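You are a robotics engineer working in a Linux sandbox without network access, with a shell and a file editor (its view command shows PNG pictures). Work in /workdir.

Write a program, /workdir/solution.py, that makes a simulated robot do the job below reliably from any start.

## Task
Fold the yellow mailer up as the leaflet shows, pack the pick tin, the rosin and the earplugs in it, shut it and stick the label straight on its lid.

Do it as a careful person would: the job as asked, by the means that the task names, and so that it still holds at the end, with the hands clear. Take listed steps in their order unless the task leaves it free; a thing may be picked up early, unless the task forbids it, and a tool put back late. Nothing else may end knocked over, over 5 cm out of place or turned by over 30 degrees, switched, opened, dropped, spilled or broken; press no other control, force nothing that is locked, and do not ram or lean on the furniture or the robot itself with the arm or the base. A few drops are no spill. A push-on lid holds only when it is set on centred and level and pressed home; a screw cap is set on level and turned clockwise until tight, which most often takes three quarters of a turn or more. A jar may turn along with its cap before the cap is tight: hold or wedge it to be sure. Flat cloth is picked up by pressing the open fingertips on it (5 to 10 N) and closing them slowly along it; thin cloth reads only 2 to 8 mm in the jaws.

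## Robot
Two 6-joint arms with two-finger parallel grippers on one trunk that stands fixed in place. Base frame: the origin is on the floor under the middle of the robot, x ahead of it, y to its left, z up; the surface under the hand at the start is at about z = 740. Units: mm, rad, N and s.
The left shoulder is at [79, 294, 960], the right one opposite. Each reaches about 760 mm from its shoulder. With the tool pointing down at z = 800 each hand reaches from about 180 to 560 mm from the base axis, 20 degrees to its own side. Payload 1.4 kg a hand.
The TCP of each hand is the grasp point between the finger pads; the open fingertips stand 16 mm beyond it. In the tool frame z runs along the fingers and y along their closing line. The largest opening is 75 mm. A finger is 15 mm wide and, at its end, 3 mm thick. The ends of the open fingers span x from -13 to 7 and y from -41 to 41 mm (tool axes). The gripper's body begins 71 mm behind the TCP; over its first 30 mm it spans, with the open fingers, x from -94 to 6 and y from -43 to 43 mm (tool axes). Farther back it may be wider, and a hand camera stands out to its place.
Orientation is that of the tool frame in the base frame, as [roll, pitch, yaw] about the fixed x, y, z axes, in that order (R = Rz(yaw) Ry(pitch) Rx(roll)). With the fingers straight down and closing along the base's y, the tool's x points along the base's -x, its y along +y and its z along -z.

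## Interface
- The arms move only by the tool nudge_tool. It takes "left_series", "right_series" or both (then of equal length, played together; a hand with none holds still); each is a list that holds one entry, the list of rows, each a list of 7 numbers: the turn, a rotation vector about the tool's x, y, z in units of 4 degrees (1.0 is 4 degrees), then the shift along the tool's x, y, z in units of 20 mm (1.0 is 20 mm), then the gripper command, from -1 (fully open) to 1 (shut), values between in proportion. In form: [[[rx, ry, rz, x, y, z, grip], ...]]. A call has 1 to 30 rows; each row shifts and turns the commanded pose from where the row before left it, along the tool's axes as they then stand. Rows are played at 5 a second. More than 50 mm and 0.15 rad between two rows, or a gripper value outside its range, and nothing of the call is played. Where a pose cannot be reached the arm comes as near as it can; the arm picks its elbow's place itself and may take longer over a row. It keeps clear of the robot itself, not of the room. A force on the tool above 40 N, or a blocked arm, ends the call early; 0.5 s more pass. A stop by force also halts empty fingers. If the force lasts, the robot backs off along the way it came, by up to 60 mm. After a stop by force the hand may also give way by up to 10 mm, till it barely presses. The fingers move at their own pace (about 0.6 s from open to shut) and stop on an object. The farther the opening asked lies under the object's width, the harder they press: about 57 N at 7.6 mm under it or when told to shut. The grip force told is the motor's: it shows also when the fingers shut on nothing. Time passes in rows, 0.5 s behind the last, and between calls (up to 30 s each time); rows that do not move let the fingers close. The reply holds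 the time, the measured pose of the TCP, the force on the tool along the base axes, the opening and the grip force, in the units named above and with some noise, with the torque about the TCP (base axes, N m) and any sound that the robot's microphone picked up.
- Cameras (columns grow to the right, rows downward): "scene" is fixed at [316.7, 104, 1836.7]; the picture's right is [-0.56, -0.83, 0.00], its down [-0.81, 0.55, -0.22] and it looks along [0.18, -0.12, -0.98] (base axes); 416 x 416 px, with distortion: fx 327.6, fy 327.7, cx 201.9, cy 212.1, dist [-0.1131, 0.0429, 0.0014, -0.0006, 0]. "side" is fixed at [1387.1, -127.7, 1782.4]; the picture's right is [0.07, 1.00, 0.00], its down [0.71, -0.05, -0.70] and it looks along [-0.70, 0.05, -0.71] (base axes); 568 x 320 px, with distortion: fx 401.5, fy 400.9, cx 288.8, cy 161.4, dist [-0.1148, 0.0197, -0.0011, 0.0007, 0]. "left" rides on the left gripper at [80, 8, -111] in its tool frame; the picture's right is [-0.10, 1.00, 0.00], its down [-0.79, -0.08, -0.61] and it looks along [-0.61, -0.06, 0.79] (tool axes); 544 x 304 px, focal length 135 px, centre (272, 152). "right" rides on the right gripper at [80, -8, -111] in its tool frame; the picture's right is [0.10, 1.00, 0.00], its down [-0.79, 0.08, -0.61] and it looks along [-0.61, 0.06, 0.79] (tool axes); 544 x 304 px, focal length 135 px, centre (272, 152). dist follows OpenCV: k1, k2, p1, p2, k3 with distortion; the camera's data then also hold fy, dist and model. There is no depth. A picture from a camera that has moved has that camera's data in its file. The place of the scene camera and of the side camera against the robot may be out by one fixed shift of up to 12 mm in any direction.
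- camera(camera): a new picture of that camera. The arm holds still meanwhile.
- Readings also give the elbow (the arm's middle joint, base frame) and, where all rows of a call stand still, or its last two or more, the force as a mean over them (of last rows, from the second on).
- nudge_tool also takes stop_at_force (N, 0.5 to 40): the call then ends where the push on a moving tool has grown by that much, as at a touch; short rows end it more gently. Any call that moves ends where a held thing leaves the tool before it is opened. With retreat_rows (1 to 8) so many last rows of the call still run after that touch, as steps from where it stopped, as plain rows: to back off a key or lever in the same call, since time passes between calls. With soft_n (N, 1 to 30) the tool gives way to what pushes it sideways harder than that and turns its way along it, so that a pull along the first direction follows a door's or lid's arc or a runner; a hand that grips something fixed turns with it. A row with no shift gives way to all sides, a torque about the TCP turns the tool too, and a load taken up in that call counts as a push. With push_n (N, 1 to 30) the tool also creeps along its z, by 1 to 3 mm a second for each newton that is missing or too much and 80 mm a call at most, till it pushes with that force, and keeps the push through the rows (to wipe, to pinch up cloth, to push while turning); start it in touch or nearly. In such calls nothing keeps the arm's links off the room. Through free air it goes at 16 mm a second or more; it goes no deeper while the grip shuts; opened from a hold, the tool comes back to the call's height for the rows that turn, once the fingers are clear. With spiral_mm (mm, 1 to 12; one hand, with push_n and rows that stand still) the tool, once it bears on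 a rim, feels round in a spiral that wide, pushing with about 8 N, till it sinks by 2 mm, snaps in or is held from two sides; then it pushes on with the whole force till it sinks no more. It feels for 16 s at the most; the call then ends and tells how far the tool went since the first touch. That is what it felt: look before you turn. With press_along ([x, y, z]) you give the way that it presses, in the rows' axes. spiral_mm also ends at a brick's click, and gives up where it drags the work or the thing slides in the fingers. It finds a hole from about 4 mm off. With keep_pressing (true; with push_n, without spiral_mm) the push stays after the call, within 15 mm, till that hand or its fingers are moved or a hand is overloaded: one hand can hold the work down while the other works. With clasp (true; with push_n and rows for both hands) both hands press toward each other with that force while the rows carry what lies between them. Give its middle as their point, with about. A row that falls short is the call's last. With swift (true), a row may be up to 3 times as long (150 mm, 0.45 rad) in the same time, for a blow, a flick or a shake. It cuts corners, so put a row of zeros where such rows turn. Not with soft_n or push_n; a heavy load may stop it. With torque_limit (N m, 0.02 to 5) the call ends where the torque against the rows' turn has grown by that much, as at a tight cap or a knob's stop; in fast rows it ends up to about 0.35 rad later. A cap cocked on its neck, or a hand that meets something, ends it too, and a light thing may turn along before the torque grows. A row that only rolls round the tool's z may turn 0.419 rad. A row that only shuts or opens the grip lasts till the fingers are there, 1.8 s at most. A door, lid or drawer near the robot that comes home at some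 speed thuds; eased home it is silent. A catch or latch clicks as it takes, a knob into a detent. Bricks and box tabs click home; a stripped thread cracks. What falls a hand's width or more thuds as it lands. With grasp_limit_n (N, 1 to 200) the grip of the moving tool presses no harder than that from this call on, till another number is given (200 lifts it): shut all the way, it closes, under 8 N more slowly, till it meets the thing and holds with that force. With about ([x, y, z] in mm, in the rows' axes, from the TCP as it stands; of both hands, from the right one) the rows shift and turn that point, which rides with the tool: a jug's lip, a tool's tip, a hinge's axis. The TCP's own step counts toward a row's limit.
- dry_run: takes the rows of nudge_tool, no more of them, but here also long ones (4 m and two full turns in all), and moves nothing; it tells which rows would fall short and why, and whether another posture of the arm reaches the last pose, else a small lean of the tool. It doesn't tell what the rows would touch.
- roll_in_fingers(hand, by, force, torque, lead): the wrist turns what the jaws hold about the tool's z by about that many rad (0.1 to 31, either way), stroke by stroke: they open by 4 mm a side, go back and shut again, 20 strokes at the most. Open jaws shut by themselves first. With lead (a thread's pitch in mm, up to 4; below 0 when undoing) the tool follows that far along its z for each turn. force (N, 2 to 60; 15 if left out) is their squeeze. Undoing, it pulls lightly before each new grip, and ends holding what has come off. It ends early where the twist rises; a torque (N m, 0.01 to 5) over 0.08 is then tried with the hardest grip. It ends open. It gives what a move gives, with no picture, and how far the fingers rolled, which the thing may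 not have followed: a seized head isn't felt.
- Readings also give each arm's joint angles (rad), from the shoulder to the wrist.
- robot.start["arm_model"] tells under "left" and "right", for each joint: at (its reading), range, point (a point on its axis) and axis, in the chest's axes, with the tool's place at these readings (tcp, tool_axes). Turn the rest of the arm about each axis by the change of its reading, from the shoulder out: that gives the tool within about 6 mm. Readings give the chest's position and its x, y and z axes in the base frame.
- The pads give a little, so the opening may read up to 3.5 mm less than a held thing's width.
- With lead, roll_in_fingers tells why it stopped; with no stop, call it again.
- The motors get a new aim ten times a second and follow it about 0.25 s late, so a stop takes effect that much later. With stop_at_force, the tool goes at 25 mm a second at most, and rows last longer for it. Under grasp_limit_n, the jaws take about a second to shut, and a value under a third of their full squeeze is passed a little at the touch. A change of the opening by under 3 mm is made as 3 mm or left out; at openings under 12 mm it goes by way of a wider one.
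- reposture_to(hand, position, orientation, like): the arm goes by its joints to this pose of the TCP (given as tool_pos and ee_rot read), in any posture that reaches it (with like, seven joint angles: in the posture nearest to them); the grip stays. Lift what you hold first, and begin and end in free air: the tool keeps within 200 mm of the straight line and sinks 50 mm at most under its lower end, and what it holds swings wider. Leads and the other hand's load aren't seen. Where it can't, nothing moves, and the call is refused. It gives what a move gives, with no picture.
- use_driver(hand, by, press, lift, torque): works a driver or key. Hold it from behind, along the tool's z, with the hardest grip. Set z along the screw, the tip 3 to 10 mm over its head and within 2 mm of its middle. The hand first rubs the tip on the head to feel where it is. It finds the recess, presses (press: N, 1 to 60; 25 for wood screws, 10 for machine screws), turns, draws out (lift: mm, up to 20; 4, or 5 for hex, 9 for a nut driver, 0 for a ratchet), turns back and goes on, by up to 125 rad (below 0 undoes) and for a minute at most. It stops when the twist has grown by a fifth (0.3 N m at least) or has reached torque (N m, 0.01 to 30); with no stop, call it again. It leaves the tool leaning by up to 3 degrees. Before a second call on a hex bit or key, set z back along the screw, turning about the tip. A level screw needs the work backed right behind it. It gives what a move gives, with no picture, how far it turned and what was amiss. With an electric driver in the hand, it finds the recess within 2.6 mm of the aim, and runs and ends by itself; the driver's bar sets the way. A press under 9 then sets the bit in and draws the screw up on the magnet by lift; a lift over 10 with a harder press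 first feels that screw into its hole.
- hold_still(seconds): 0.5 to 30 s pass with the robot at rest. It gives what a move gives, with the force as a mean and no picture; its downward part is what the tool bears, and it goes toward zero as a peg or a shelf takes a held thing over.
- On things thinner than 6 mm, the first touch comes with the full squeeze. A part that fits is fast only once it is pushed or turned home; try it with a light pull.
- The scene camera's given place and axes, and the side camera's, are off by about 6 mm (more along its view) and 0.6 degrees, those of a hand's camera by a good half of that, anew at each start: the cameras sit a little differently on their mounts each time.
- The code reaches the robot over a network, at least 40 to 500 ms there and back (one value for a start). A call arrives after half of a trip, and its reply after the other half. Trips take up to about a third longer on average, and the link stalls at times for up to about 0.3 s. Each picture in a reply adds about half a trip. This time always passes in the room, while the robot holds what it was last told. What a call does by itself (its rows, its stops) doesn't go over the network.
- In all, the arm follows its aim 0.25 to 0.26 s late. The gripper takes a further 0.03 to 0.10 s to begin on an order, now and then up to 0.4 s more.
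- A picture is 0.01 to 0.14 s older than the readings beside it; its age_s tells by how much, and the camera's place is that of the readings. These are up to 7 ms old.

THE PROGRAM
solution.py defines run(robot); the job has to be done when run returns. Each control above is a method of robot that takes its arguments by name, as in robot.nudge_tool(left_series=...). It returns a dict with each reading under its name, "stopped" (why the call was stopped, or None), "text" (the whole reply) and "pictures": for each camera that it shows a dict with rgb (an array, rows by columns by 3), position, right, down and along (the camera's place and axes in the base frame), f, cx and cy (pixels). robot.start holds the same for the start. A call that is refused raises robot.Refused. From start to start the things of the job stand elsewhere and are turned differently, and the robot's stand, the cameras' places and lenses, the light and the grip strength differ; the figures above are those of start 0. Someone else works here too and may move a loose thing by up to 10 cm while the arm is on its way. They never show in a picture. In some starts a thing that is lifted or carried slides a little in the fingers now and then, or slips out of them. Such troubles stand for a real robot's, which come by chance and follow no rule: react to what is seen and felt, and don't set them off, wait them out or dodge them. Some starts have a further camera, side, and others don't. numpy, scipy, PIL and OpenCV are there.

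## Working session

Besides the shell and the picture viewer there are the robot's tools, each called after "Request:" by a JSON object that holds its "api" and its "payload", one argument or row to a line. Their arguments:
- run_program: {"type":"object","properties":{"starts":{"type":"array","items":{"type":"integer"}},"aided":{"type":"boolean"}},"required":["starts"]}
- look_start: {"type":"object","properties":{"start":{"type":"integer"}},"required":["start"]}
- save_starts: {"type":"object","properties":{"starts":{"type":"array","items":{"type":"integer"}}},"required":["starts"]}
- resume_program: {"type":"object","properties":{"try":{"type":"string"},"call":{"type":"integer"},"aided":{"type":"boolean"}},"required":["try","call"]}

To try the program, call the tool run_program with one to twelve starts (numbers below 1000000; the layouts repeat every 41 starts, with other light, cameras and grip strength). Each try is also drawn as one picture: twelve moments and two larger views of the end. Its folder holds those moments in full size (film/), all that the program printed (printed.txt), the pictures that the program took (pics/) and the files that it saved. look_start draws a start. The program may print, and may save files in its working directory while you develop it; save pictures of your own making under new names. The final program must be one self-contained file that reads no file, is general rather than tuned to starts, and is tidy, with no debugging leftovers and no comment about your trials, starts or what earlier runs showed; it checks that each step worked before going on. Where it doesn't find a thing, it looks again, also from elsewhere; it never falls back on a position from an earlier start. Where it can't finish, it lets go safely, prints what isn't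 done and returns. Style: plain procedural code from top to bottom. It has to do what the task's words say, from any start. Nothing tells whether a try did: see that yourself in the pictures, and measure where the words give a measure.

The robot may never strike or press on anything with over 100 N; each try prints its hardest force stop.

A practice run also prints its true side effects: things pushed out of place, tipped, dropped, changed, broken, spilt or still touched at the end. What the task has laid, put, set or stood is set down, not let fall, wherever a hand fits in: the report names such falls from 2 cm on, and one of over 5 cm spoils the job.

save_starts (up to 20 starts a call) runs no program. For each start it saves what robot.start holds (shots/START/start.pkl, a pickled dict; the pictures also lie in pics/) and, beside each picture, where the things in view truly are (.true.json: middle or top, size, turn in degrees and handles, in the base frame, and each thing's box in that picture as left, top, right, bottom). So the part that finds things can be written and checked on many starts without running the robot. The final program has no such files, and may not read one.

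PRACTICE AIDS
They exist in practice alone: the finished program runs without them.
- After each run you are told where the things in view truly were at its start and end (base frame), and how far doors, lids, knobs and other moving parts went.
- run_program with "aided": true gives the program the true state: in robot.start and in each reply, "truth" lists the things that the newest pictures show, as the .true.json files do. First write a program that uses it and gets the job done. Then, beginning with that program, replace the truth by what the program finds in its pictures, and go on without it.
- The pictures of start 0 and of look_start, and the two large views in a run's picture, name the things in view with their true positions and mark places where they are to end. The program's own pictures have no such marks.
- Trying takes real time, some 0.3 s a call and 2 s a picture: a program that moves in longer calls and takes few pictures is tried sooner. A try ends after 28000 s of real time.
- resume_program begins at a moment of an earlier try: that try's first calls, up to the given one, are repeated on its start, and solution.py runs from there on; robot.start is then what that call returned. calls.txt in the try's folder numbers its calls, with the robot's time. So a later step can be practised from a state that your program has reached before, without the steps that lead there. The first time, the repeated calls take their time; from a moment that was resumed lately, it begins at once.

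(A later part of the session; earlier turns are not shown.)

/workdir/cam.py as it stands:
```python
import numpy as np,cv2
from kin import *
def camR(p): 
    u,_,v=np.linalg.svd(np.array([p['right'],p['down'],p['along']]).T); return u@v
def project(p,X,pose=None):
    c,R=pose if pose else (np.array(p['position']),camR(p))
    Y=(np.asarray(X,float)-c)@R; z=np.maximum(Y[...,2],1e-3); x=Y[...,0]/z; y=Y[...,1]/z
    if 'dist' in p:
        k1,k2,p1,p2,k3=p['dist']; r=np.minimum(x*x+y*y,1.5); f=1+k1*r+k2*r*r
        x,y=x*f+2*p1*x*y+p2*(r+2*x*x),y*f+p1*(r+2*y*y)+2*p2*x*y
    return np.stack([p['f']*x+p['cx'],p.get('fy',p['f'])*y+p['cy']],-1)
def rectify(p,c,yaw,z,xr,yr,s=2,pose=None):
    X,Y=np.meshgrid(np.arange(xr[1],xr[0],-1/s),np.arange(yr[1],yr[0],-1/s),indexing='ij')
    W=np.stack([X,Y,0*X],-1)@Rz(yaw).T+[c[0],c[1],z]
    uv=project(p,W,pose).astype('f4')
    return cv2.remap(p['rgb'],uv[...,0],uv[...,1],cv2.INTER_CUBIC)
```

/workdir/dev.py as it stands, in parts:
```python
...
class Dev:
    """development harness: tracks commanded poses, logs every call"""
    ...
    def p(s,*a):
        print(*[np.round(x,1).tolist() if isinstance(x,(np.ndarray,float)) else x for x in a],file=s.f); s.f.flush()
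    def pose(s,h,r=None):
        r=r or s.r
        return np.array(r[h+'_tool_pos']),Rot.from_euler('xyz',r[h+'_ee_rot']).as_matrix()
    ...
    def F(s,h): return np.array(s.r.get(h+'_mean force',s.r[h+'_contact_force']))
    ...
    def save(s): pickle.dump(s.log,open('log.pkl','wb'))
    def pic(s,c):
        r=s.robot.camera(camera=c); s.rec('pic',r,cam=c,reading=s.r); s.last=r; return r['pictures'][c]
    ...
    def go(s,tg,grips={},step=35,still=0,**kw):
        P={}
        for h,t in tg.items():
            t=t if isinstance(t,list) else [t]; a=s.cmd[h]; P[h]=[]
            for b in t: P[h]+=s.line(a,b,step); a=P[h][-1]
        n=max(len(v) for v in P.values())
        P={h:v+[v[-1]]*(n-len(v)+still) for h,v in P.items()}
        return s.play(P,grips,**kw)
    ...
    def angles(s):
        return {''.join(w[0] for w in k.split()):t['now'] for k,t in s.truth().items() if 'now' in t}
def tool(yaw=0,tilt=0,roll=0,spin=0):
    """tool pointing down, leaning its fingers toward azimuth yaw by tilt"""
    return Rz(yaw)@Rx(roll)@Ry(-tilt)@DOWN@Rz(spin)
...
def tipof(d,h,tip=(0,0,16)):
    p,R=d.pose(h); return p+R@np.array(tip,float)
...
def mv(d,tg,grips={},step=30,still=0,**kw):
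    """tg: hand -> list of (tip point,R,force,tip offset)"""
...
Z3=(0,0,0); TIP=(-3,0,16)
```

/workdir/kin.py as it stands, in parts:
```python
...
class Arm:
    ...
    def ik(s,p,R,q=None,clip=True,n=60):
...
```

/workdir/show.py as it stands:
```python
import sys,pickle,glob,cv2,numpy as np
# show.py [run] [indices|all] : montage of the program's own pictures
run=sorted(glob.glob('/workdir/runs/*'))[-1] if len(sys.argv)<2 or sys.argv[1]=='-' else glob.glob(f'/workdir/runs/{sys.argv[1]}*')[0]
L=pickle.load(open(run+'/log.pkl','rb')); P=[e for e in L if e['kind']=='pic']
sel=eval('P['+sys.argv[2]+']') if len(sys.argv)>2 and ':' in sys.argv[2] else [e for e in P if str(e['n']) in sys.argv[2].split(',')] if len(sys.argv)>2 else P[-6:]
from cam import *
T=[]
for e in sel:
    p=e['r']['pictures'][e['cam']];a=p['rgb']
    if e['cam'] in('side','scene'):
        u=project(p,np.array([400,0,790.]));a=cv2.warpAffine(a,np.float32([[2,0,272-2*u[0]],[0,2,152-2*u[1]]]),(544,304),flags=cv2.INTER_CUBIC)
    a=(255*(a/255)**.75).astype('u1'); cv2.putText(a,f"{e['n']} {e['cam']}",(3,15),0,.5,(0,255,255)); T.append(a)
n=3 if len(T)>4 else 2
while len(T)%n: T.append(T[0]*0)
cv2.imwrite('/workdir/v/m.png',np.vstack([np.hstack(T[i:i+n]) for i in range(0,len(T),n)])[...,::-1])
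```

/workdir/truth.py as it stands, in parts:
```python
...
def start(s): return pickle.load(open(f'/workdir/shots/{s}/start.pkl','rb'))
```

Request:
{"api": "resume_program", "payload": {
  "try": "010_start2",
  "call": 14,
  "aided": true
}}

```text
start 2: the program crashed; ended at 24 s after 1 calls; force stops 0; side effects: merch mailer is still touched; merch mailer left inner is still touched; picture: runs/011_start2/film.png
truly, at the start (base frame, mm): yellow mailer middle [447.0, -15.0, 741.0], turned -90.0 degrees; pick tin middle [381.0, 338.0, 748.0], turned -90.0 degrees; yellow mailer inside top [451.0, -15.0, 743.0], turned -90.0 degrees; rosin middle [581.0, 301.0, 748.0], turned -140.0 degrees; earplugs middle [485.0, 328.0, 748.0], turned -77.0 degrees; label middle [425.0, -364.0, 815.0], turned -97.0 degrees; yellow mailer left front ear middle [352.0, 111.0, 741.0], turned to -0.0 degrees (shut 90.0, open 0.0); yellow mailer left inner wall middle [446.0, 205.0, 741.0], turned to 0.0 degrees (shut 90.0, open 0.0); yellow mailer left wall top middle [446.0, 166.0, 741.0], turned to 0.0 degrees (shut 90.0, open 0.0); yellow mailer left outer wall middle [446.0, 125.0, 741.0], turned to -0.0 degrees (shut 90.0, open 0.0); yellow mailer right front ear middle [353.0, -142.0, 741.0], turned to -0.0 degrees (shut 90.0, open 0.0); yellow mailer front wall middle [351.0, -16.0, 741.0], turned to 0.0 degrees (shut 90.0, open 0.0); yellow mailer left back ear middle [541.0, 112.0, 741.0], turned to 0.0 degrees (shut 90.0, open 0.0); yellow mailer right outer wall middle [448.0, -156.0, 741.0], turned to -0.0 degrees (shut 90.0, open 0.0); yellow mailer right wall top middle [448.0, -196.0, 741.0], turned to 0.0 degrees (shut 90.0, open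 0.0); yellow mailer right inner wall middle [448.0, -236.0, 741.0], turned to 0.0 degrees (shut 90.0, open 0.0)
truly, at the end (base frame, mm): yellow mailer middle [447.0, -15.0, 741.0], turned -90.0 degrees; pick tin middle [381.0, 338.0, 748.0], turned -90.0 degrees; yellow mailer inside top [451.0, -15.0, 743.0], turned -90.0 degrees; rosin middle [581.0, 301.0, 748.0], turned -140.0 degrees; earplugs middle [485.0, 328.0, 748.0], turned -77.0 degrees; label middle [425.0, -364.0, 815.0], turned -97.0 degrees; yellow mailer left inner wall middle [446.0, 205.0, 753.0], turned to 4.6 degrees (shut 90.0, open 0.0); yellow mailer right outer wall middle [448.0, -156.0, 741.0], turned to 0.0 degrees (shut 90.0, open 0.0); yellow mailer left wall top middle [446.0, 166.0, 745.0], turned to 4.7 degrees (shut 90.0, open 0.0); yellow mailer right front ear middle [353.0, -142.0, 741.0], turned to 0.0 degrees (shut 90.0, open 0.0); yellow mailer front wall middle [351.0, -16.0, 741.0], turned to 0.0 degrees (shut 90.0, open 0.0); yellow mailer left outer wall middle [446.0, 125.0, 743.0], turned to 2.7 degrees (shut 90.0, open 0.0); yellow mailer right wall top middle [448.0, -196.0, 741.0], turned to -0.0 degrees (shut 90.0, open 0.0); yellow mailer right back ear middle [542.0, -141.0, 741.0], turned to 0.0 degrees (shut 90.0, open 0.0); yellow mailer back wall middle [543.0, -15.0, 741.0], turned to 0.0 degrees (shut 90.0, open 0.0); yellow mailer right inner wall middle [448.0, -236.0, 741.0], turned to -0.0 degrees (shut 90.0, open 0.0)
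truly, parts that move: yellow mailer left front ear turns from 90 (shut) to 0 (open) degrees: -0 at the start, -0 to -0 on the way, -0 at the end; yellow mailer left inner wall turns from 90 (shut) to 0 (open) degrees: 0 at the start, 0 to 4.6 on the way, 4.6 at the end; yellow mailer left wall top turns from 90 (shut) to 0 (open) degrees: 0 at the start, 0 to 4.7 on the way, 4.7 at the end; yellow mailer left outer wall turns from 90 (shut) to 0 (open) degrees: -0 at the start, -0 to 2.7 on the way, 2.7 at the end; yellow mailer right front ear turns from 90 (shut) to 0 (open) degrees: -0 at the start, -0 to -0 on the way, 0 at the end; yellow mailer front wall turns from 90 (shut) to 0 (open) degrees: 0 at the start, 0 to 0 on the way, 0 at the end; yellow mailer left back ear turns from 90 (shut) to 0 (open) degrees: 0 at the start, 0 to 0 on the way, 0 at the end; yellow mailer right outer wall turns from 90 (shut) to 0 (open) degrees: -0 at the start, -0 to -0 on the way, 0 at the end
Traceback (most recent call last):
  File "solution.py", line 13, in run
    E,a=chain(d); X=tipof(d,'left',tp); u=np.array([0,np.cos(a),np.sin(a)]); n=np.array([0,-np.sin(a),np.cos(a)])
                    ~~~~~^^^^^^^^^^^^^
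  File "/workdir/dev.py", line 71, in tipof
    p,R=d.pose(h); return p+R@np.array(tip,float)
        ~~~~~~^^^
  File "/workdir/dev.py", line 18, in pose
    return np.array(r[h+'_tool_pos']),Rot.from_euler('xyz',r[h+'_ee_rot']).as_matrix()
                    ~^^^^^^^^^^^^^^^
KeyError: 'left_tool_pos'
```

```bash
cd /workdir; cat $(ls -d runs/* | tail -1)/out.txt; python3 show.py - -3:
```

```text
(no output)
```

Request:
{"api": "resume_program", "payload": {
  "try": "010_start2",
  "call": 14,
  "aided": true
}}

```text
start 2: the program ran to its end; ended at 48 s after 11 calls; force stops 0; side effects: merch mailer is still touched; picture: runs/012_start2/film.png
truly, at the start (base frame, mm): yellow mailer middle [447.0, -15.0, 741.0], turned -90.0 degrees; pick tin middle [381.0, 338.0, 748.0], turned -90.0 degrees; yellow mailer inside top [451.0, -15.0, 743.0], turned -90.0 degrees; rosin middle [581.0, 301.0, 748.0], turned -140.0 degrees; earplugs middle [485.0, 328.0, 748.0], turned -77.0 degrees; label middle [425.0, -364.0, 815.0], turned -97.0 degrees; yellow mailer left front ear middle [352.0, 111.0, 741.0], turned to -0.0 degrees (shut 90.0, open 0.0); yellow mailer left inner wall middle [446.0, 205.0, 741.0], turned to 0.0 degrees (shut 90.0, open 0.0); yellow mailer left wall top middle [446.0, 166.0, 741.0], turned to 0.0 degrees (shut 90.0, open 0.0); yellow mailer left outer wall middle [446.0, 125.0, 741.0], turned to -0.0 degrees (shut 90.0, open 0.0); yellow mailer right front ear middle [353.0, -142.0, 741.0], turned to -0.0 degrees (shut 90.0, open 0.0); yellow mailer front wall middle [351.0, -16.0, 741.0], turned to 0.0 degrees (shut 90.0, open 0.0); yellow mailer left back ear middle [541.0, 112.0, 741.0], turned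 to 0.0 degrees (shut 90.0, open 0.0); yellow mailer right outer wall middle [448.0, -156.0, 741.0], turned to -0.0 degrees (shut 90.0, open 0.0); yellow mailer right wall top middle [448.0, -196.0, 741.0], turned to 0.0 degrees (shut 90.0, open 0.0); yellow mailer right inner wall middle [448.0, -236.0, 741.0], turned to 0.0 degrees (shut 90.0, open 0.0)
truly, at the end (base frame, mm): yellow mailer middle [447.0, -15.0, 741.0], turned -90.0 degrees; pick tin middle [381.0, 338.0, 748.0], turned -90.0 degrees; yellow mailer inside top [451.0, -15.0, 743.0], turned -90.0 degrees; rosin middle [581.0, 301.0, 748.0], turned -140.0 degrees; earplugs middle [485.0, 328.0, 748.0], turned -77.0 degrees; label middle [425.0, -364.0, 815.0], turned -97.0 degrees; yellow mailer right outer wall middle [448.0, -156.0, 741.0], turned to 0.0 degrees (shut 90.0, open 0.0); yellow mailer right front ear middle [353.0, -142.0, 741.0], turned to 0.0 degrees (shut 90.0, open 0.0); yellow mailer front wall middle [351.0, -16.0, 741.0], turned to 0.0 degrees (shut 90.0, open 0.0); yellow mailer left wall top middle [446.0, 166.0, 742.0], turned to -0.2 degrees (shut 90.0, open 0.0); yellow mailer right wall top middle [448.0, -196.0, 741.0], turned to -0.0 degrees (shut 90.0, open 0.0); yellow mailer right back ear middle [542.0, -141.0, 741.0], turned to 0.0 degrees (shut 90.0, open 0.0); yellow mailer left inner wall middle [446.0, 206.0, 742.0], turned to -0.1 degrees (shut 90.0, open 0.0); yellow mailer left outer wall middle [446.0, 125.0, 742.0], turned to 0.1 degrees (shut 90.0, open 0.0); yellow mailer back wall middle [543.0, -14.0, 741.0], turned to 0.0 degrees (shut 90.0, open 0.0); yellow mailer right inner wall middle [448.0, -236.0, 741.0], turned to -0.0 degrees (shut 90.0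, open 0.0)
truly, parts that move: yellow mailer left front ear turns from 90 (shut) to 0 (open) degrees: -0 at the start, -0 to -0 on the way, -0 at the end; yellow mailer left inner wall turns from 90 (shut) to 0 (open) degrees: 0 at the start, -0.1 to 4.6 on the way, -0.1 at the end; yellow mailer left wall top turns from 90 (shut) to 0 (open) degrees: 0 at the start, -0.2 to 4.7 on the way, -0.2 at the end; yellow mailer left outer wall turns from 90 (shut) to 0 (open) degrees: -0 at the start, -0 to 2.7 on the way, 0.1 at the end; yellow mailer right front ear turns from 90 (shut) to 0 (open) degrees: -0 at the start, -0 to -0 on the way, 0 at the end; yellow mailer front wall turns from 90 (shut) to 0 (open) degrees: 0 at the start, 0 to 0 on the way, 0 at the end; yellow mailer left back ear turns from 90 (shut) to 0 (open) degrees: 0 at the start, 0 to 0 on the way, 0 at the end; yellow mailer right outer wall turns from 90 (shut) to 0 (open) degrees: -0 at the start, -0 to -0 on the way, 0 at the end
```

```bash
cd /workdir; cat $(ls -d runs/* | tail -1)/out.txt; python3 show.py - -3:
```

```text
0 [443.7, 213.3, 777.3] [0.3, 1.0, -0.4] [0.1, -0.2, -0.1] [447.0, 242.1, 741.4]
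1 [444.4, 191.8, 795.5] [0.1, 0.5, -0.9] [0.1, -0.2, -0.1] [447.0, 242.1, 741.4]
2 [444.9, 170.4, 814.4] [-0.6, 1.2, -0.7] [0.1, -0.2, -0.1] [447.0, 242.1, 741.4]
3 [444.7, 148.5, 834.8] [-0.4, 0.4, -1.4] [0.1, -0.2, -0.1] [447.0, 242.1, 741.4]
rel [444.4, 172.7, 836.2] [-0.9, -0.1, -0.2] [0.1, -0.2, -0.1] [447.0, 242.1, 741.4]
wait [444.7, 172.8, 836.6] [-0.2, -0.4, -1.0] [0.1, -0.2, -0.1] [447.0, 242.1, 741.4]
wait [445.4, 173.0, 837.1] [0.4, -0.2, -0.8] [0.1, -0.2, -0.1] [447.0, 242.1, 741.4]
wait [445.6, 173.1, 837.4] [0.5, -0.4, -0.8] [0.1, -0.2, -0.1] [447.0, 242.1, 741.4]
```

```bash
cd /workdir; cat > solution.py <<'E'
import sys; sys.path.insert(0,'/workdir')
from dev import *
def chain(d):
    a=np.radians(np.cumsum([d.angles()[k] for k in('low','lwt','liw')])); L=np.array([74,6.7,73])
    return np.array([447,-15+103.4+L@np.cos(a),741.5+L@np.sin(a)]),a[-1]
def run(robot):
    d=Dev(robot,('010_start2',14))
    try:
        d.pic('left')
        RL=tool(0,0,-20); tp=(-3,13,16)
        def rep(*a): d.p(*a,tipof(d,'left',tp),d.F('left'),[d.angles().get(k) for k in('low','lwt','liw')],chain(d)[0])
        for i in range(16):
            E,a=chain(d); X=tipof(d,'left',tp); u=np.array([0,np.cos(a),np.sin(a)]); n=np.array([0,-np.sin(a),np.cos(a)])
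            if np.linalg.norm(E-X)>12: break
            mv(d,{'left':(X+n*(4 if i else 0),RL,-9*u+1.5*n,tp)},step=2,still=0); rep(i)
            if i%4==3: d.pic('left')
        X=tipof(d,'left',tp)
        mv(d,{'left':(X+[0,25,0],RL,Z3,tp)},step=15,still=1); rep('rel')
        for i in range(2):
            mv(d,{'left':(X+[0,45,0],RL,Z3,tp)},still=15); rep('wait')
        d.pic('left')
    finally: d.save()
E
```

```text
(no output)
```

Request:
{"api": "resume_program", "payload": {
  "try": "010_start2",
  "call": 14,
  "aided": true
}}

```text
start 2: the program ran to its end; ended at 62 s after 25 calls; force stops 0; side effects: merch mailer is still touched; picture: runs/013_start2/film.png
truly, at the start (base frame, mm): yellow mailer middle [447.0, -15.0, 741.0], turned -90.0 degrees; pick tin middle [381.0, 338.0, 748.0], turned -90.0 degrees; yellow mailer inside top [451.0, -15.0, 743.0], turned -90.0 degrees; rosin middle [581.0, 301.0, 748.0], turned -140.0 degrees; earplugs middle [485.0, 328.0, 748.0], turned -77.0 degrees; label middle [425.0, -364.0, 815.0], turned -97.0 degrees; yellow mailer left front ear middle [352.0, 111.0, 741.0], turned to -0.0 degrees (shut 90.0, open 0.0); yellow mailer left inner wall middle [446.0, 205.0, 741.0], turned to 0.0 degrees (shut 90.0, open 0.0); yellow mailer left wall top middle [446.0, 166.0, 741.0], turned to 0.0 degrees (shut 90.0, open 0.0); yellow mailer left outer wall middle [446.0, 125.0, 741.0], turned to -0.0 degrees (shut 90.0, open 0.0); yellow mailer right front ear middle [353.0, -142.0, 741.0], turned to -0.0 degrees (shut 90.0, open 0.0); yellow mailer front wall middle [351.0, -16.0, 741.0], turned to 0.0 degrees (shut 90.0, open 0.0); yellow mailer left back ear middle [541.0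, 112.0, 741.0], turned to 0.0 degrees (shut 90.0, open 0.0); yellow mailer right outer wall middle [448.0, -156.0, 741.0], turned to -0.0 degrees (shut 90.0, open 0.0); yellow mailer right wall top middle [448.0, -196.0, 741.0], turned to 0.0 degrees (shut 90.0, open 0.0); yellow mailer right inner wall middle [448.0, -236.0, 741.0], turned to 0.0 degrees (shut 90.0, open 0.0)
truly, at the end (base frame, mm): yellow mailer middle [447.0, -15.0, 741.0], turned -90.0 degrees; pick tin middle [381.0, 338.0, 748.0], turned -90.0 degrees; yellow mailer inside top [451.0, -15.0, 743.0], turned -90.0 degrees; rosin middle [581.0, 301.0, 748.0], turned -140.0 degrees; earplugs middle [485.0, 328.0, 748.0], turned -77.0 degrees; label middle [425.0, -364.0, 815.0], turned -97.0 degrees; yellow mailer left inner wall middle [446.0, 188.0, 774.0], turned to 57.6 degrees (shut 90.0, open 0.0); yellow mailer left wall top middle [446.0, 166.0, 742.0], turned to 1.3 degrees (shut 90.0, open 0.0); yellow mailer right outer wall middle [448.0, -156.0, 741.0], turned to 0.0 degrees (shut 90.0, open 0.0); yellow mailer left outer wall middle [446.0, 125.0, 742.0], turned to 0.5 degrees (shut 90.0, open 0.0); yellow mailer right front ear middle [353.0, -142.0, 741.0], turned to 0.0 degrees (shut 90.0, open 0.0); yellow mailer front wall middle [351.0, -16.0, 741.0], turned to 0.0 degrees (shut 90.0, open 0.0); yellow mailer right wall top middle [448.0, -196.0, 741.0], turned to -0.0 degrees (shut 90.0, open 0.0); yellow mailer right back ear middle [542.0, -141.0, 741.0], turned to 0.0 degrees (shut 90.0, open 0.0); yellow mailer back wall middle [543.0, -15.0, 741.0], turned to 0.0 degrees (shut 90.0, open 0.0); yellow mailer left front ear middle [352.0, 111.0, 742.0], turned to -0.0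 degrees (shut 90.0, open 0.0)
truly, parts that move: yellow mailer left front ear turns from 90 (shut) to 0 (open) degrees: -0 at the start, -0 to -0 on the way, -0 at the end; yellow mailer left inner wall turns from 90 (shut) to 0 (open) degrees: 0 at the start, 0 to 108.4 on the way, 57.6 at the end; yellow mailer left wall top turns from 90 (shut) to 0 (open) degrees: 0 at the start, 0 to 14.2 on the way, 1.3 at the end; yellow mailer left outer wall turns from 90 (shut) to 0 (open) degrees: -0 at the start, -0 to 2.7 on the way, 0.5 at the end; yellow mailer right front ear turns from 90 (shut) to 0 (open) degrees: -0 at the start, -0 to -0 on the way, 0 at the end; yellow mailer front wall turns from 90 (shut) to 0 (open) degrees: 0 at the start, 0 to 0 on the way, 0 at the end; yellow mailer left back ear turns from 90 (shut) to 0 (open) degrees: 0 at the start, 0 to 0 on the way, -0 at the end; yellow mailer right outer wall turns from 90 (shut) to 0 (open) degrees: -0 at the start, -0 to -0 on the way, 0 at the end
```

```bash
cd /workdir; cat $(ls -d runs/* | tail -1)/out.txt; python3 show.py - -4:
```

```text
0 [445.3, 234.2, 763.8] [0.1, 9.8, 1.1] [-0.0, 8.8, 9.2] [447.0, 238.4, 765.1]
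1 [445.4, 231.4, 770.7] [1.1, 10.9, 1.1] [-0.0, 11.4, 12.1] [447.0, 235.9, 771.9]
2 [445.5, 228.5, 777.0] [-0.1, 10.2, 3.1] [-0.0, 14.0, 15.0] [447.0, 232.7, 778.5]
3 [445.3, 225.5, 782.5] [-1.3, 7.8, 3.6] [-0.0, 14.2, 19.9] [447.0, 229.3, 784.1]
4 [445.7, 222.4, 786.6] [0.2, 7.9, 3.3] [-0.0, 14.2, 24.1] [447.0, 226.2, 788.4]
5 [445.8, 218.5, 791.7] [-0.7, 8.5, 4.8] [-0.0, 14.2, 29.5] [447.0, 221.7, 793.6]
6 [445.8, 212.5, 797.0] [0.9, 7.6, 4.2] [-0.0, 12.5, 37.9] [447.0, 215.5, 799.2]
7 [445.9, 205.3, 802.1] [1.0, 6.9, 5.4] [-0.0, 10.2, 47.7] [447.0, 207.8, 804.5]
8 [445.6, 196.6, 806.9] [1.2, 5.0, 6.4] [-0.0, 8.9, 57.3] [447.0, 198.5, 809.3]
9 [445.5, 186.8, 810.6] [1.1, 3.9, 5.8] [-0.0, 7.1, 68.0] [447.0, 187.8, 812.9]
10 [445.7, 178.0, 812.1] [-0.4, 2.6, 4.8] [-0.0, 6.1, 76.4] [447.0, 178.6, 814.6]
11 [445.9, 169.6, 812.4] [-2.4, 1.8, 5.9] [-0.0, 5.4, 84.3] [447.0, 169.5, 815.1]
12 [445.8, 163.0, 811.6] [-0.9, 1.3, 8.8] [-0.0, 3.8, 91.9] [447.0, 161.8, 814.6]
13 [446.2, 153.5, 809.5] [-1.2, 0.2, 7.2] [-0.0, 3.3, 100.7] [447.0, 151.4, 812.7]
14 [446.6, 147.0, 806.8] [-0.2, -1.5, 8.1] [-0.0, 2.9, 108.4] [447.0, 142.6, 809.9]
15 [443.8, 160.8, 782.5] [0.1, 1.2, 2.0] [-0.0, 5.8, 100.2] [447.0, 148.9, 812.3]
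rel [437.5, 186.6, 769.9] [2.7, -0.9, -0.5] [0.4, 2.3, 64.3] [447.0, 197.6, 809.5]
wait [436.2, 205.8, 774.9] [2.2, -0.2, -0.6] [0.5, 1.3, 57.6] [447.0, 206.3, 805.2]
wait [436.1, 205.8, 775.0] [1.9, -0.3, -0.6] [0.5, 1.3, 57.6] [447.0, 206.3, 805.2]
```

```bash
cd /workdir
cat > solution.py <<'E'
import sys; sys.path.insert(0,'/workdir')
from dev import *
def run(robot):
    d=Dev(robot,('013_start2',39))
    try:
        d.pic('left')
        RL=tool(0,0,-20); tp=TIP
        def rep(*a): d.p(*a,tipof(d,'left',tp),d.F('left'),[d.angles().get(k) for k in('low','lwt','liw')])
        def arc(a,r=62): a=np.radians(a); return np.array([447,169+r*np.cos(a)+4*np.sin(a),741.5+r*np.sin(a)-4*np.cos(a)])
        mv(d,{'left':(arc(35),RL,Z3,tp)},grips={'left':1},still=3); a0=35
        for a1,hold in ((90,0),(110,0),(110,25),(130,0),(150,0),(170,0),(190,0),(190,25)):
            mv(d,{'left':[(arc(a),RL,Z3,tp) for a in np.arange(a0+10,a1+1,10)]},still=2+hold); rep('push',a1,hold)
            mv(d,{'left':[(arc(a),RL,Z3,tp) for a in np.arange(a1-10,29,-10)]},still=1); rep('   rest'); a0=30
        d.robot.hold_still(seconds=30); mv(d,{'left':(arc(30),RL,Z3,tp)}); rep('30s')
    finally: d.save()
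E
```

```text
(no output)
```

Request:
{"api": "resume_program", "payload": {
  "try": "013_start2",
  "call": 39,
  "aided": true
}}

```text
start 2: the program ran to its end; ended at 160 s after 22 calls; force stops 0; side effects: merch mailer is still touched; merch mailer left inner is still touched; picture: runs/014_start2/film.png
truly, at the start (base frame, mm): yellow mailer middle [447.0, -15.0, 741.0], turned -90.0 degrees; pick tin middle [381.0, 338.0, 748.0], turned -90.0 degrees; yellow mailer inside top [451.0, -15.0, 743.0], turned -90.0 degrees; rosin middle [581.0, 301.0, 748.0], turned -140.0 degrees; earplugs middle [485.0, 328.0, 748.0], turned -77.0 degrees; label middle [425.0, -364.0, 815.0], turned -97.0 degrees; yellow mailer left front ear middle [352.0, 111.0, 741.0], turned to -0.0 degrees (shut 90.0, open 0.0); yellow mailer left inner wall middle [446.0, 205.0, 741.0], turned to 0.0 degrees (shut 90.0, open 0.0); yellow mailer left wall top middle [446.0, 166.0, 741.0], turned to 0.0 degrees (shut 90.0, open 0.0); yellow mailer left outer wall middle [446.0, 125.0, 741.0], turned to -0.0 degrees (shut 90.0, open 0.0); yellow mailer right front ear middle [353.0, -142.0, 741.0], turned to -0.0 degrees (shut 90.0, open 0.0); yellow mailer front wall middle [351.0, -16.0, 741.0], turned to 0.0 degrees (shut 90.0, open 0.0); yellow mailer left back ear middle [541.0, 112.0, 741.0], turned to 0.0 degrees (shut 90.0, open 0.0); yellow mailer right outer wall middle [448.0, -156.0, 741.0], turned to -0.0 degrees (shut 90.0, open 0.0); yellow mailer right wall top middle [448.0, -196.0, 741.0], turned to 0.0 degrees (shut 90.0, open 0.0); yellow mailer right inner wall middle [448.0, -236.0, 741.0], turned to 0.0 degrees (shut 90.0,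 open 0.0)
truly, at the end (base frame, mm): yellow mailer middle [449.0, -9.0, 741.0], turned -90.0 degrees; pick tin middle [381.0, 338.0, 748.0], turned -90.0 degrees; yellow mailer inside top [453.0, -9.0, 743.0], turned -90.0 degrees; rosin middle [581.0, 301.0, 748.0], turned -140.0 degrees; earplugs middle [485.0, 328.0, 748.0], turned -77.0 degrees; label middle [425.0, -364.0, 815.0], turned -97.0 degrees; yellow mailer left inner wall middle [450.0, 192.0, 774.0], turned to 63.1 degrees (shut 90.0, open 0.0); yellow mailer left wall top middle [450.0, 172.0, 741.0], turned to -0.1 degrees (shut 90.0, open 0.0); yellow mailer right outer wall middle [449.0, -149.0, 742.0], turned to 0.0 degrees (shut 90.0, open 0.0); yellow mailer left outer wall middle [450.0, 132.0, 741.0], turned to -0.0 degrees (shut 90.0, open 0.0); yellow mailer right front ear middle [354.0, -135.0, 742.0], turned to 0.0 degrees (shut 90.0, open 0.0); yellow mailer front wall middle [354.0, -9.0, 742.0], turned to 0.0 degrees (shut 90.0, open 0.0); yellow mailer right wall top middle [449.0, -190.0, 742.0], turned to -0.0 degrees (shut 90.0, open 0.0); yellow mailer right back ear middle [543.0, -136.0, 742.0], turned to 0.0 degrees (shut 90.0, open 0.0); yellow mailer back wall middle [546.0, -9.0, 741.0], turned to 0.0 degrees (shut 90.0, open 0.0); yellow mailer left front ear middle [355.0, 118.0, 742.0], turned to 0.0 degrees (shut 90.0, open 0.0)
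truly, parts that move: yellow mailer left front ear turns from 90 (shut) to 0 (open) degrees: -0 at the start, -0 to -0 on the way, 0 at the end; yellow mailer left inner wall turns from 90 (shut) to 0 (open) degrees: 0 at the start, 0 to 108.4 on the way, 63.1 at the end; yellow mailer left wall top turns from 90 (shut) to 0 (open) degrees: 0 at the start, -0.7 to 14.2 on the way, -0.1 at the end; yellow mailer left outer wall turns from 90 (shut) to 0 (open) degrees: -0 at the start, -0 to 10.9 on the way, -0 at the end; yellow mailer right front ear turns from 90 (shut) to 0 (open) degrees: -0 at the start, -0 to -0 on the way, 0 at the end; yellow mailer front wall turns from 90 (shut) to 0 (open) degrees: 0 at the start, 0 to 0 on the way, 0 at the end; yellow mailer left back ear turns from 90 (shut) to 0 (open) degrees: 0 at the start, 0 to 0 on the way, -0 at the end; yellow mailer right outer wall turns from 90 (shut) to 0 (open) degrees: -0 at the start, -0 to -0 on the way, 0 at the end
```

```bash
cd /workdir; cat $(ls -d runs/* | tail -1)/out.txt; tail -2 runs/013_start2/calls.txt
```

```text
push 90 0 [439.1, 180.4, 799.2] [-0.9, 0.7, -2.1] [10.9, 1.4, 58.1]
   rest [439.3, 193.7, 779.4] [0.1, -5.7, 3.4] [-0.0, 0.2, 62.5]
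push 110 0 [439.3, 176.1, 794.6] [-4.4, 6.0, 1.1] [7.0, 2.3, 66.8]
   rest [439.3, 193.8, 779.5] [-1.7, -4.5, 3.2] [-0.0, 0.1, 62.9]
push 110 25 [439.7, 176.7, 793.6] [-4.2, 5.8, 0.2] [6.0, 2.5, 68.0]
   rest [439.2, 194.5, 779.6] [0.0, -5.0, 2.2] [-0.0, 0.4, 62.8]
push 130 0 [439.9, 174.4, 785.3] [-3.5, 9.2, 3.2] [-0.0, 1.0, 78.7]
   rest [439.1, 195.7, 779.5] [-1.5, -4.8, 2.9] [-0.0, 0.1, 63.1]
push 150 0 [440.0, 173.0, 784.6] [-3.3, 12.7, 10.8] [-0.0, -0.0, 82.0]
   rest [440.5, 195.9, 779.7] [0.7, -3.8, 2.2] [-0.0, 0.1, 63.4]
push 170 0 [440.9, 171.8, 783.4] [-2.8, 14.5, 19.4] [-0.0, -0.3, 83.3]
   rest [441.3, 196.4, 779.7] [-0.4, -4.1, 4.3] [-0.0, 0.0, 63.5]
push 190 0 [439.6, 172.1, 782.4] [-3.6, 15.7, 29.6] [-0.0, -0.7, 84.4]
   rest [440.2, 197.2, 779.8] [-0.4, -4.3, 3.3] [-0.0, 0.0, 63.6]
push 190 25 [439.8, 171.9, 782.2] [-4.9, 16.0, 29.8] [-0.0, -0.7, 84.9]
   rest [441.0, 197.5, 780.0] [-0.4, -3.4, 3.8] [-0.0, 0.0, 63.8]
30s [440.9, 197.9, 779.7] [-0.8, -3.4, 4.8] [-0.0, -0.1, 63.1]
38 61.5 s nudge_tool
39 61.8 s camera
```

```bash
cd /workdir; python3 - <<'E'
s=open('solution.py').read()
s=s.replace("39))","25))").replace("""        mv(d,{'left':(arc(35),RL,Z3,tp)},grips={'left':1},still=3); a0=35
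""","""        rep('start'); X=tipof(d,'left',(-3,13,16))
        mv(d,{'left':(X+[0,5,5],RL,Z3,(-3,13,16))},step=5,still=2); rep('rel')
        mv(d,{'left':(X+[0,50,10],RL,Z3,(-3,13,16))},still=2); rep('rel')
        mv(d,{'left':(arc(5,85),RL,Z3,tp)},grips={'left':1},still=3); a0=10
""").replace("((90,0),","((70,0),(90,0),")
open('solution.py','w').write(s)
E
```

```text
(no output)
```

Request:
{"api": "resume_program", "payload": {
  "try": "013_start2",
  "call": 25,
  "aided": true
}}

```text
start 2: the program ran to its end; ended at 144 s after 26 calls; force stops 0; side effects: merch mailer is still touched; picture: runs/015_start2/film.png
truly, at the start (base frame, mm): yellow mailer middle [447.0, -15.0, 741.0], turned -90.0 degrees; pick tin middle [381.0, 338.0, 748.0], turned -90.0 degrees; yellow mailer inside top [451.0, -15.0, 743.0], turned -90.0 degrees; rosin middle [581.0, 301.0, 748.0], turned -140.0 degrees; earplugs middle [485.0, 328.0, 748.0], turned -77.0 degrees; label middle [425.0, -364.0, 815.0], turned -97.0 degrees; yellow mailer left front ear middle [352.0, 111.0, 741.0], turned to -0.0 degrees (shut 90.0, open 0.0); yellow mailer left inner wall middle [446.0, 205.0, 741.0], turned to 0.0 degrees (shut 90.0, open 0.0); yellow mailer left wall top middle [446.0, 166.0, 741.0], turned to 0.0 degrees (shut 90.0, open 0.0); yellow mailer left outer wall middle [446.0, 125.0, 741.0], turned to -0.0 degrees (shut 90.0, open 0.0); yellow mailer right front ear middle [353.0, -142.0, 741.0], turned to -0.0 degrees (shut 90.0, open 0.0); yellow mailer front wall middle [351.0, -16.0, 741.0], turned to 0.0 degrees (shut 90.0, open 0.0); yellow mailer left back ear middle [541.0, 112.0, 741.0], turned to 0.0 degrees (shut 90.0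, open 0.0); yellow mailer right outer wall middle [448.0, -156.0, 741.0], turned to -0.0 degrees (shut 90.0, open 0.0); yellow mailer right wall top middle [448.0, -196.0, 741.0], turned to 0.0 degrees (shut 90.0, open 0.0); yellow mailer right inner wall middle [448.0, -236.0, 741.0], turned to 0.0 degrees (shut 90.0, open 0.0)
truly, at the end (base frame, mm): yellow mailer middle [447.0, -15.0, 741.0], turned -90.0 degrees; pick tin middle [381.0, 338.0, 748.0], turned -90.0 degrees; yellow mailer inside top [451.0, -15.0, 743.0], turned -90.0 degrees; rosin middle [581.0, 301.0, 748.0], turned -140.0 degrees; earplugs middle [485.0, 328.0, 748.0], turned -77.0 degrees; label middle [425.0, -364.0, 815.0], turned -97.0 degrees; yellow mailer left inner wall middle [446.0, 160.0, 778.0], turned to 92.2 degrees (shut 90.0, open 0.0); yellow mailer left wall top middle [446.0, 166.0, 742.0], turned to 12.4 degrees (shut 90.0, open 0.0); yellow mailer right outer wall middle [448.0, -155.0, 742.0], turned to 0.0 degrees (shut 90.0, open 0.0); yellow mailer right front ear middle [353.0, -142.0, 741.0], turned to 0.0 degrees (shut 90.0, open 0.0); yellow mailer left outer wall middle [446.0, 126.0, 741.0], turned to -0.0 degrees (shut 90.0, open 0.0); yellow mailer front wall middle [351.0, -16.0, 741.0], turned to 0.0 degrees (shut 90.0, open 0.0); yellow mailer right wall top middle [448.0, -196.0, 742.0], turned to -0.0 degrees (shut 90.0, open 0.0); yellow mailer right back ear middle [543.0, -141.0, 742.0], turned to 0.0 degrees (shut 90.0, open 0.0); yellow mailer back wall middle [543.0, -14.0, 741.0], turned to 0.0 degrees (shut 90.0, open 0.0); yellow mailer left front ear middle [352.0, 111.0, 742.0], turned to -0.0 degrees (shut 90.0, open 0.0)
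truly, parts that move: yellow mailer left front ear turns from 90 (shut) to 0 (open) degrees: -0 at the start, -0 to -0 on the way, -0 at the end; yellow mailer left inner wall turns from 90 (shut) to 0 (open) degrees: 0 at the start, 0 to 154.8 on the way, 92.2 at the end; yellow mailer left wall top turns from 90 (shut) to 0 (open) degrees: 0 at the start, -0.7 to 25.9 on the way, 12.4 at the end; yellow mailer left outer wall turns from 90 (shut) to 0 (open) degrees: -0 at the start, -0 to 7.2 on the way, -0 at the end; yellow mailer right front ear turns from 90 (shut) to 0 (open) degrees: -0 at the start, -0 to -0 on the way, 0 at the end; yellow mailer front wall turns from 90 (shut) to 0 (open) degrees: 0 at the start, 0 to 0 on the way, 0 at the end; yellow mailer left back ear turns from 90 (shut) to 0 (open) degrees: 0 at the start, 0 to 0 on the way, 0 at the end; yellow mailer right outer wall turns from 90 (shut) to 0 (open) degrees: -0 at the start, -0 to -0 on the way, 0 at the end
```

```bash
cd /workdir; cat $(ls -d runs/* | tail -1)/out.txt
```

```text
start [446.0, 193.1, 806.7] [1.0, 6.9, 5.4] [-0.0, 10.2, 47.8]
rel [445.5, 196.3, 812.6] [1.1, 0.5, -1.0] [0.1, -0.7, 21.2]
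rel [446.1, 241.0, 817.7] [-1.4, -0.1, -0.8] [0.1, -0.7, 21.2]
push 70 0 [442.1, 198.6, 799.5] [-1.4, 1.7, -1.0] [6.8, 10.7, 45.4]
   rest [442.1, 227.2, 766.2] [-0.8, 0.4, 1.4] [0.6, 4.3, 30.3]
push 90 0 [442.7, 177.4, 804.4] [-0.8, 2.2, -0.1] [4.8, 12.9, 63.2]
   rest [443.3, 226.5, 767.1] [-0.2, 1.1, 0.1] [-0.0, 2.4, 34.7]
push 110 0 [446.7, 157.3, 801.1] [-3.3, 2.4, 1.1] [7.2, 12.3, 82.8]
   rest [444.9, 224.4, 766.4] [-0.4, -0.8, 0.2] [-0.0, 0.9, 40.5]
push 110 25 [448.0, 156.6, 800.9] [-2.8, 2.2, 0.7] [4.9, 10.2, 88.0]
   rest [446.4, 225.5, 767.0] [-0.5, -0.7, 1.0] [0.5, 1.3, 49.6]
push 130 0 [449.4, 135.6, 793.4] [-3.2, 2.2, 0.9] [3.3, 9.5, 112.7]
   rest [446.5, 224.0, 767.0] [-0.6, -0.6, 0.5] [0.7, 1.3, 57.2]
push 150 0 [450.4, 120.2, 776.5] [-2.3, 1.5, 1.6] [-0.0, 9.1, 136.4]
   rest [446.3, 223.9, 767.8] [0.6, -0.1, 0.4] [0.7, 1.4, 70.4]
push 170 0 [450.6, 110.1, 759.2] [-0.3, 2.0, 2.3] [-0.0, 10.6, 154.8]
   rest [445.7, 222.5, 766.8] [-0.6, -0.9, -0.1] [0.1, 1.4, 81.8]
push 190 0 [450.6, 105.6, 745.8] [0.8, 1.6, 7.2] [-0.0, 25.8, 154.2]
   rest [446.4, 223.1, 766.8] [0.4, -0.6, 0.8] [-0.0, 10.1, 87.5]
push 190 25 [450.0, 105.8, 746.0] [1.0, 1.7, 7.8] [-0.0, 25.9, 154.1]
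   rest [445.4, 223.4, 766.2] [-0.8, -1.1, 1.4] [-0.0, 12.4, 92.2]
30s [444.1, 224.5, 764.8] [-0.2, 0.0, 0.8] [-0.0, 12.4, 92.2]
```

```bash
cd /workdir
sed -i 's/^HALF=.*/HALF=[(-132.5,11),(-132.5,100),(-131,101),(-128.5,131),(-115,155),(-66,155),(-60,156),(-60,178),(-56,178),(-53.5,257),(53.5,257),(56,178),(60,178),(60,156),(66,155),(115,155),(128.5,131),(131,101),(137,98),(139.5,108),(149,125),(165,142),(184,156),(219,156),(241,93),(249,87),(296,87),(310,81),(315,68),(315,0)]/' fit0.py
cat > solution.py <<'E'
import sys; sys.path.insert(0,'/workdir')
from dev import *
def run(robot):
    d=Dev(robot)
    try:
        M=np.array(d.robot.start['truth'][0]['centre'])
        d.go({'left':((200,420,960),tool(20)),'right':((200,-420,960),tool(-20))})
        d.pic('scene')
        rng=np.random.default_rng(int(M[0]))
        for h,sg in (('left',1),('right',-1)):
            k=0
            while k<20:
                p=np.array([M[0]+rng.uniform(-60,200),M[1]+sg*rng.uniform(-60,220),rng.uniform(790,900)])
                R=tool(rng.uniform(-60,10)*sg,rng.uniform(-10,35),rng.uniform(-25,25),rng.uniform(-100,100))
                q,e=d.arm[h].ik(p,R,d.q(h))
                if e>0.1 or np.any(q<d.arm[h].lim[:,0]+0.1) or np.any(q>d.arm[h].lim[:,1]-0.1) or p[0]<330: continue
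                look=(p+R@[80,0,-111]); ax=R@[-.61,0,.79]; hit=look+ax*(743-look[2])/ax[2]
                if np.linalg.norm(hit[:2]-M[:2]-[60,0])>190: continue
                try: d.go({h:(p,R)},still=2)
                except RuntimeError as e: d.cmd[h]=d.pose(h); continue
                k+=1; d.pic(h)
            d.go({h:[(d.cmd[h][0]*[1,1,0]+[0,0,900],tool(-30*sg,20)),((200,sg*420,960),tool(20*sg))]})
        d.p(time.time()-d.t0)
    finally: d.save()
E
```

```text
(no output)
```

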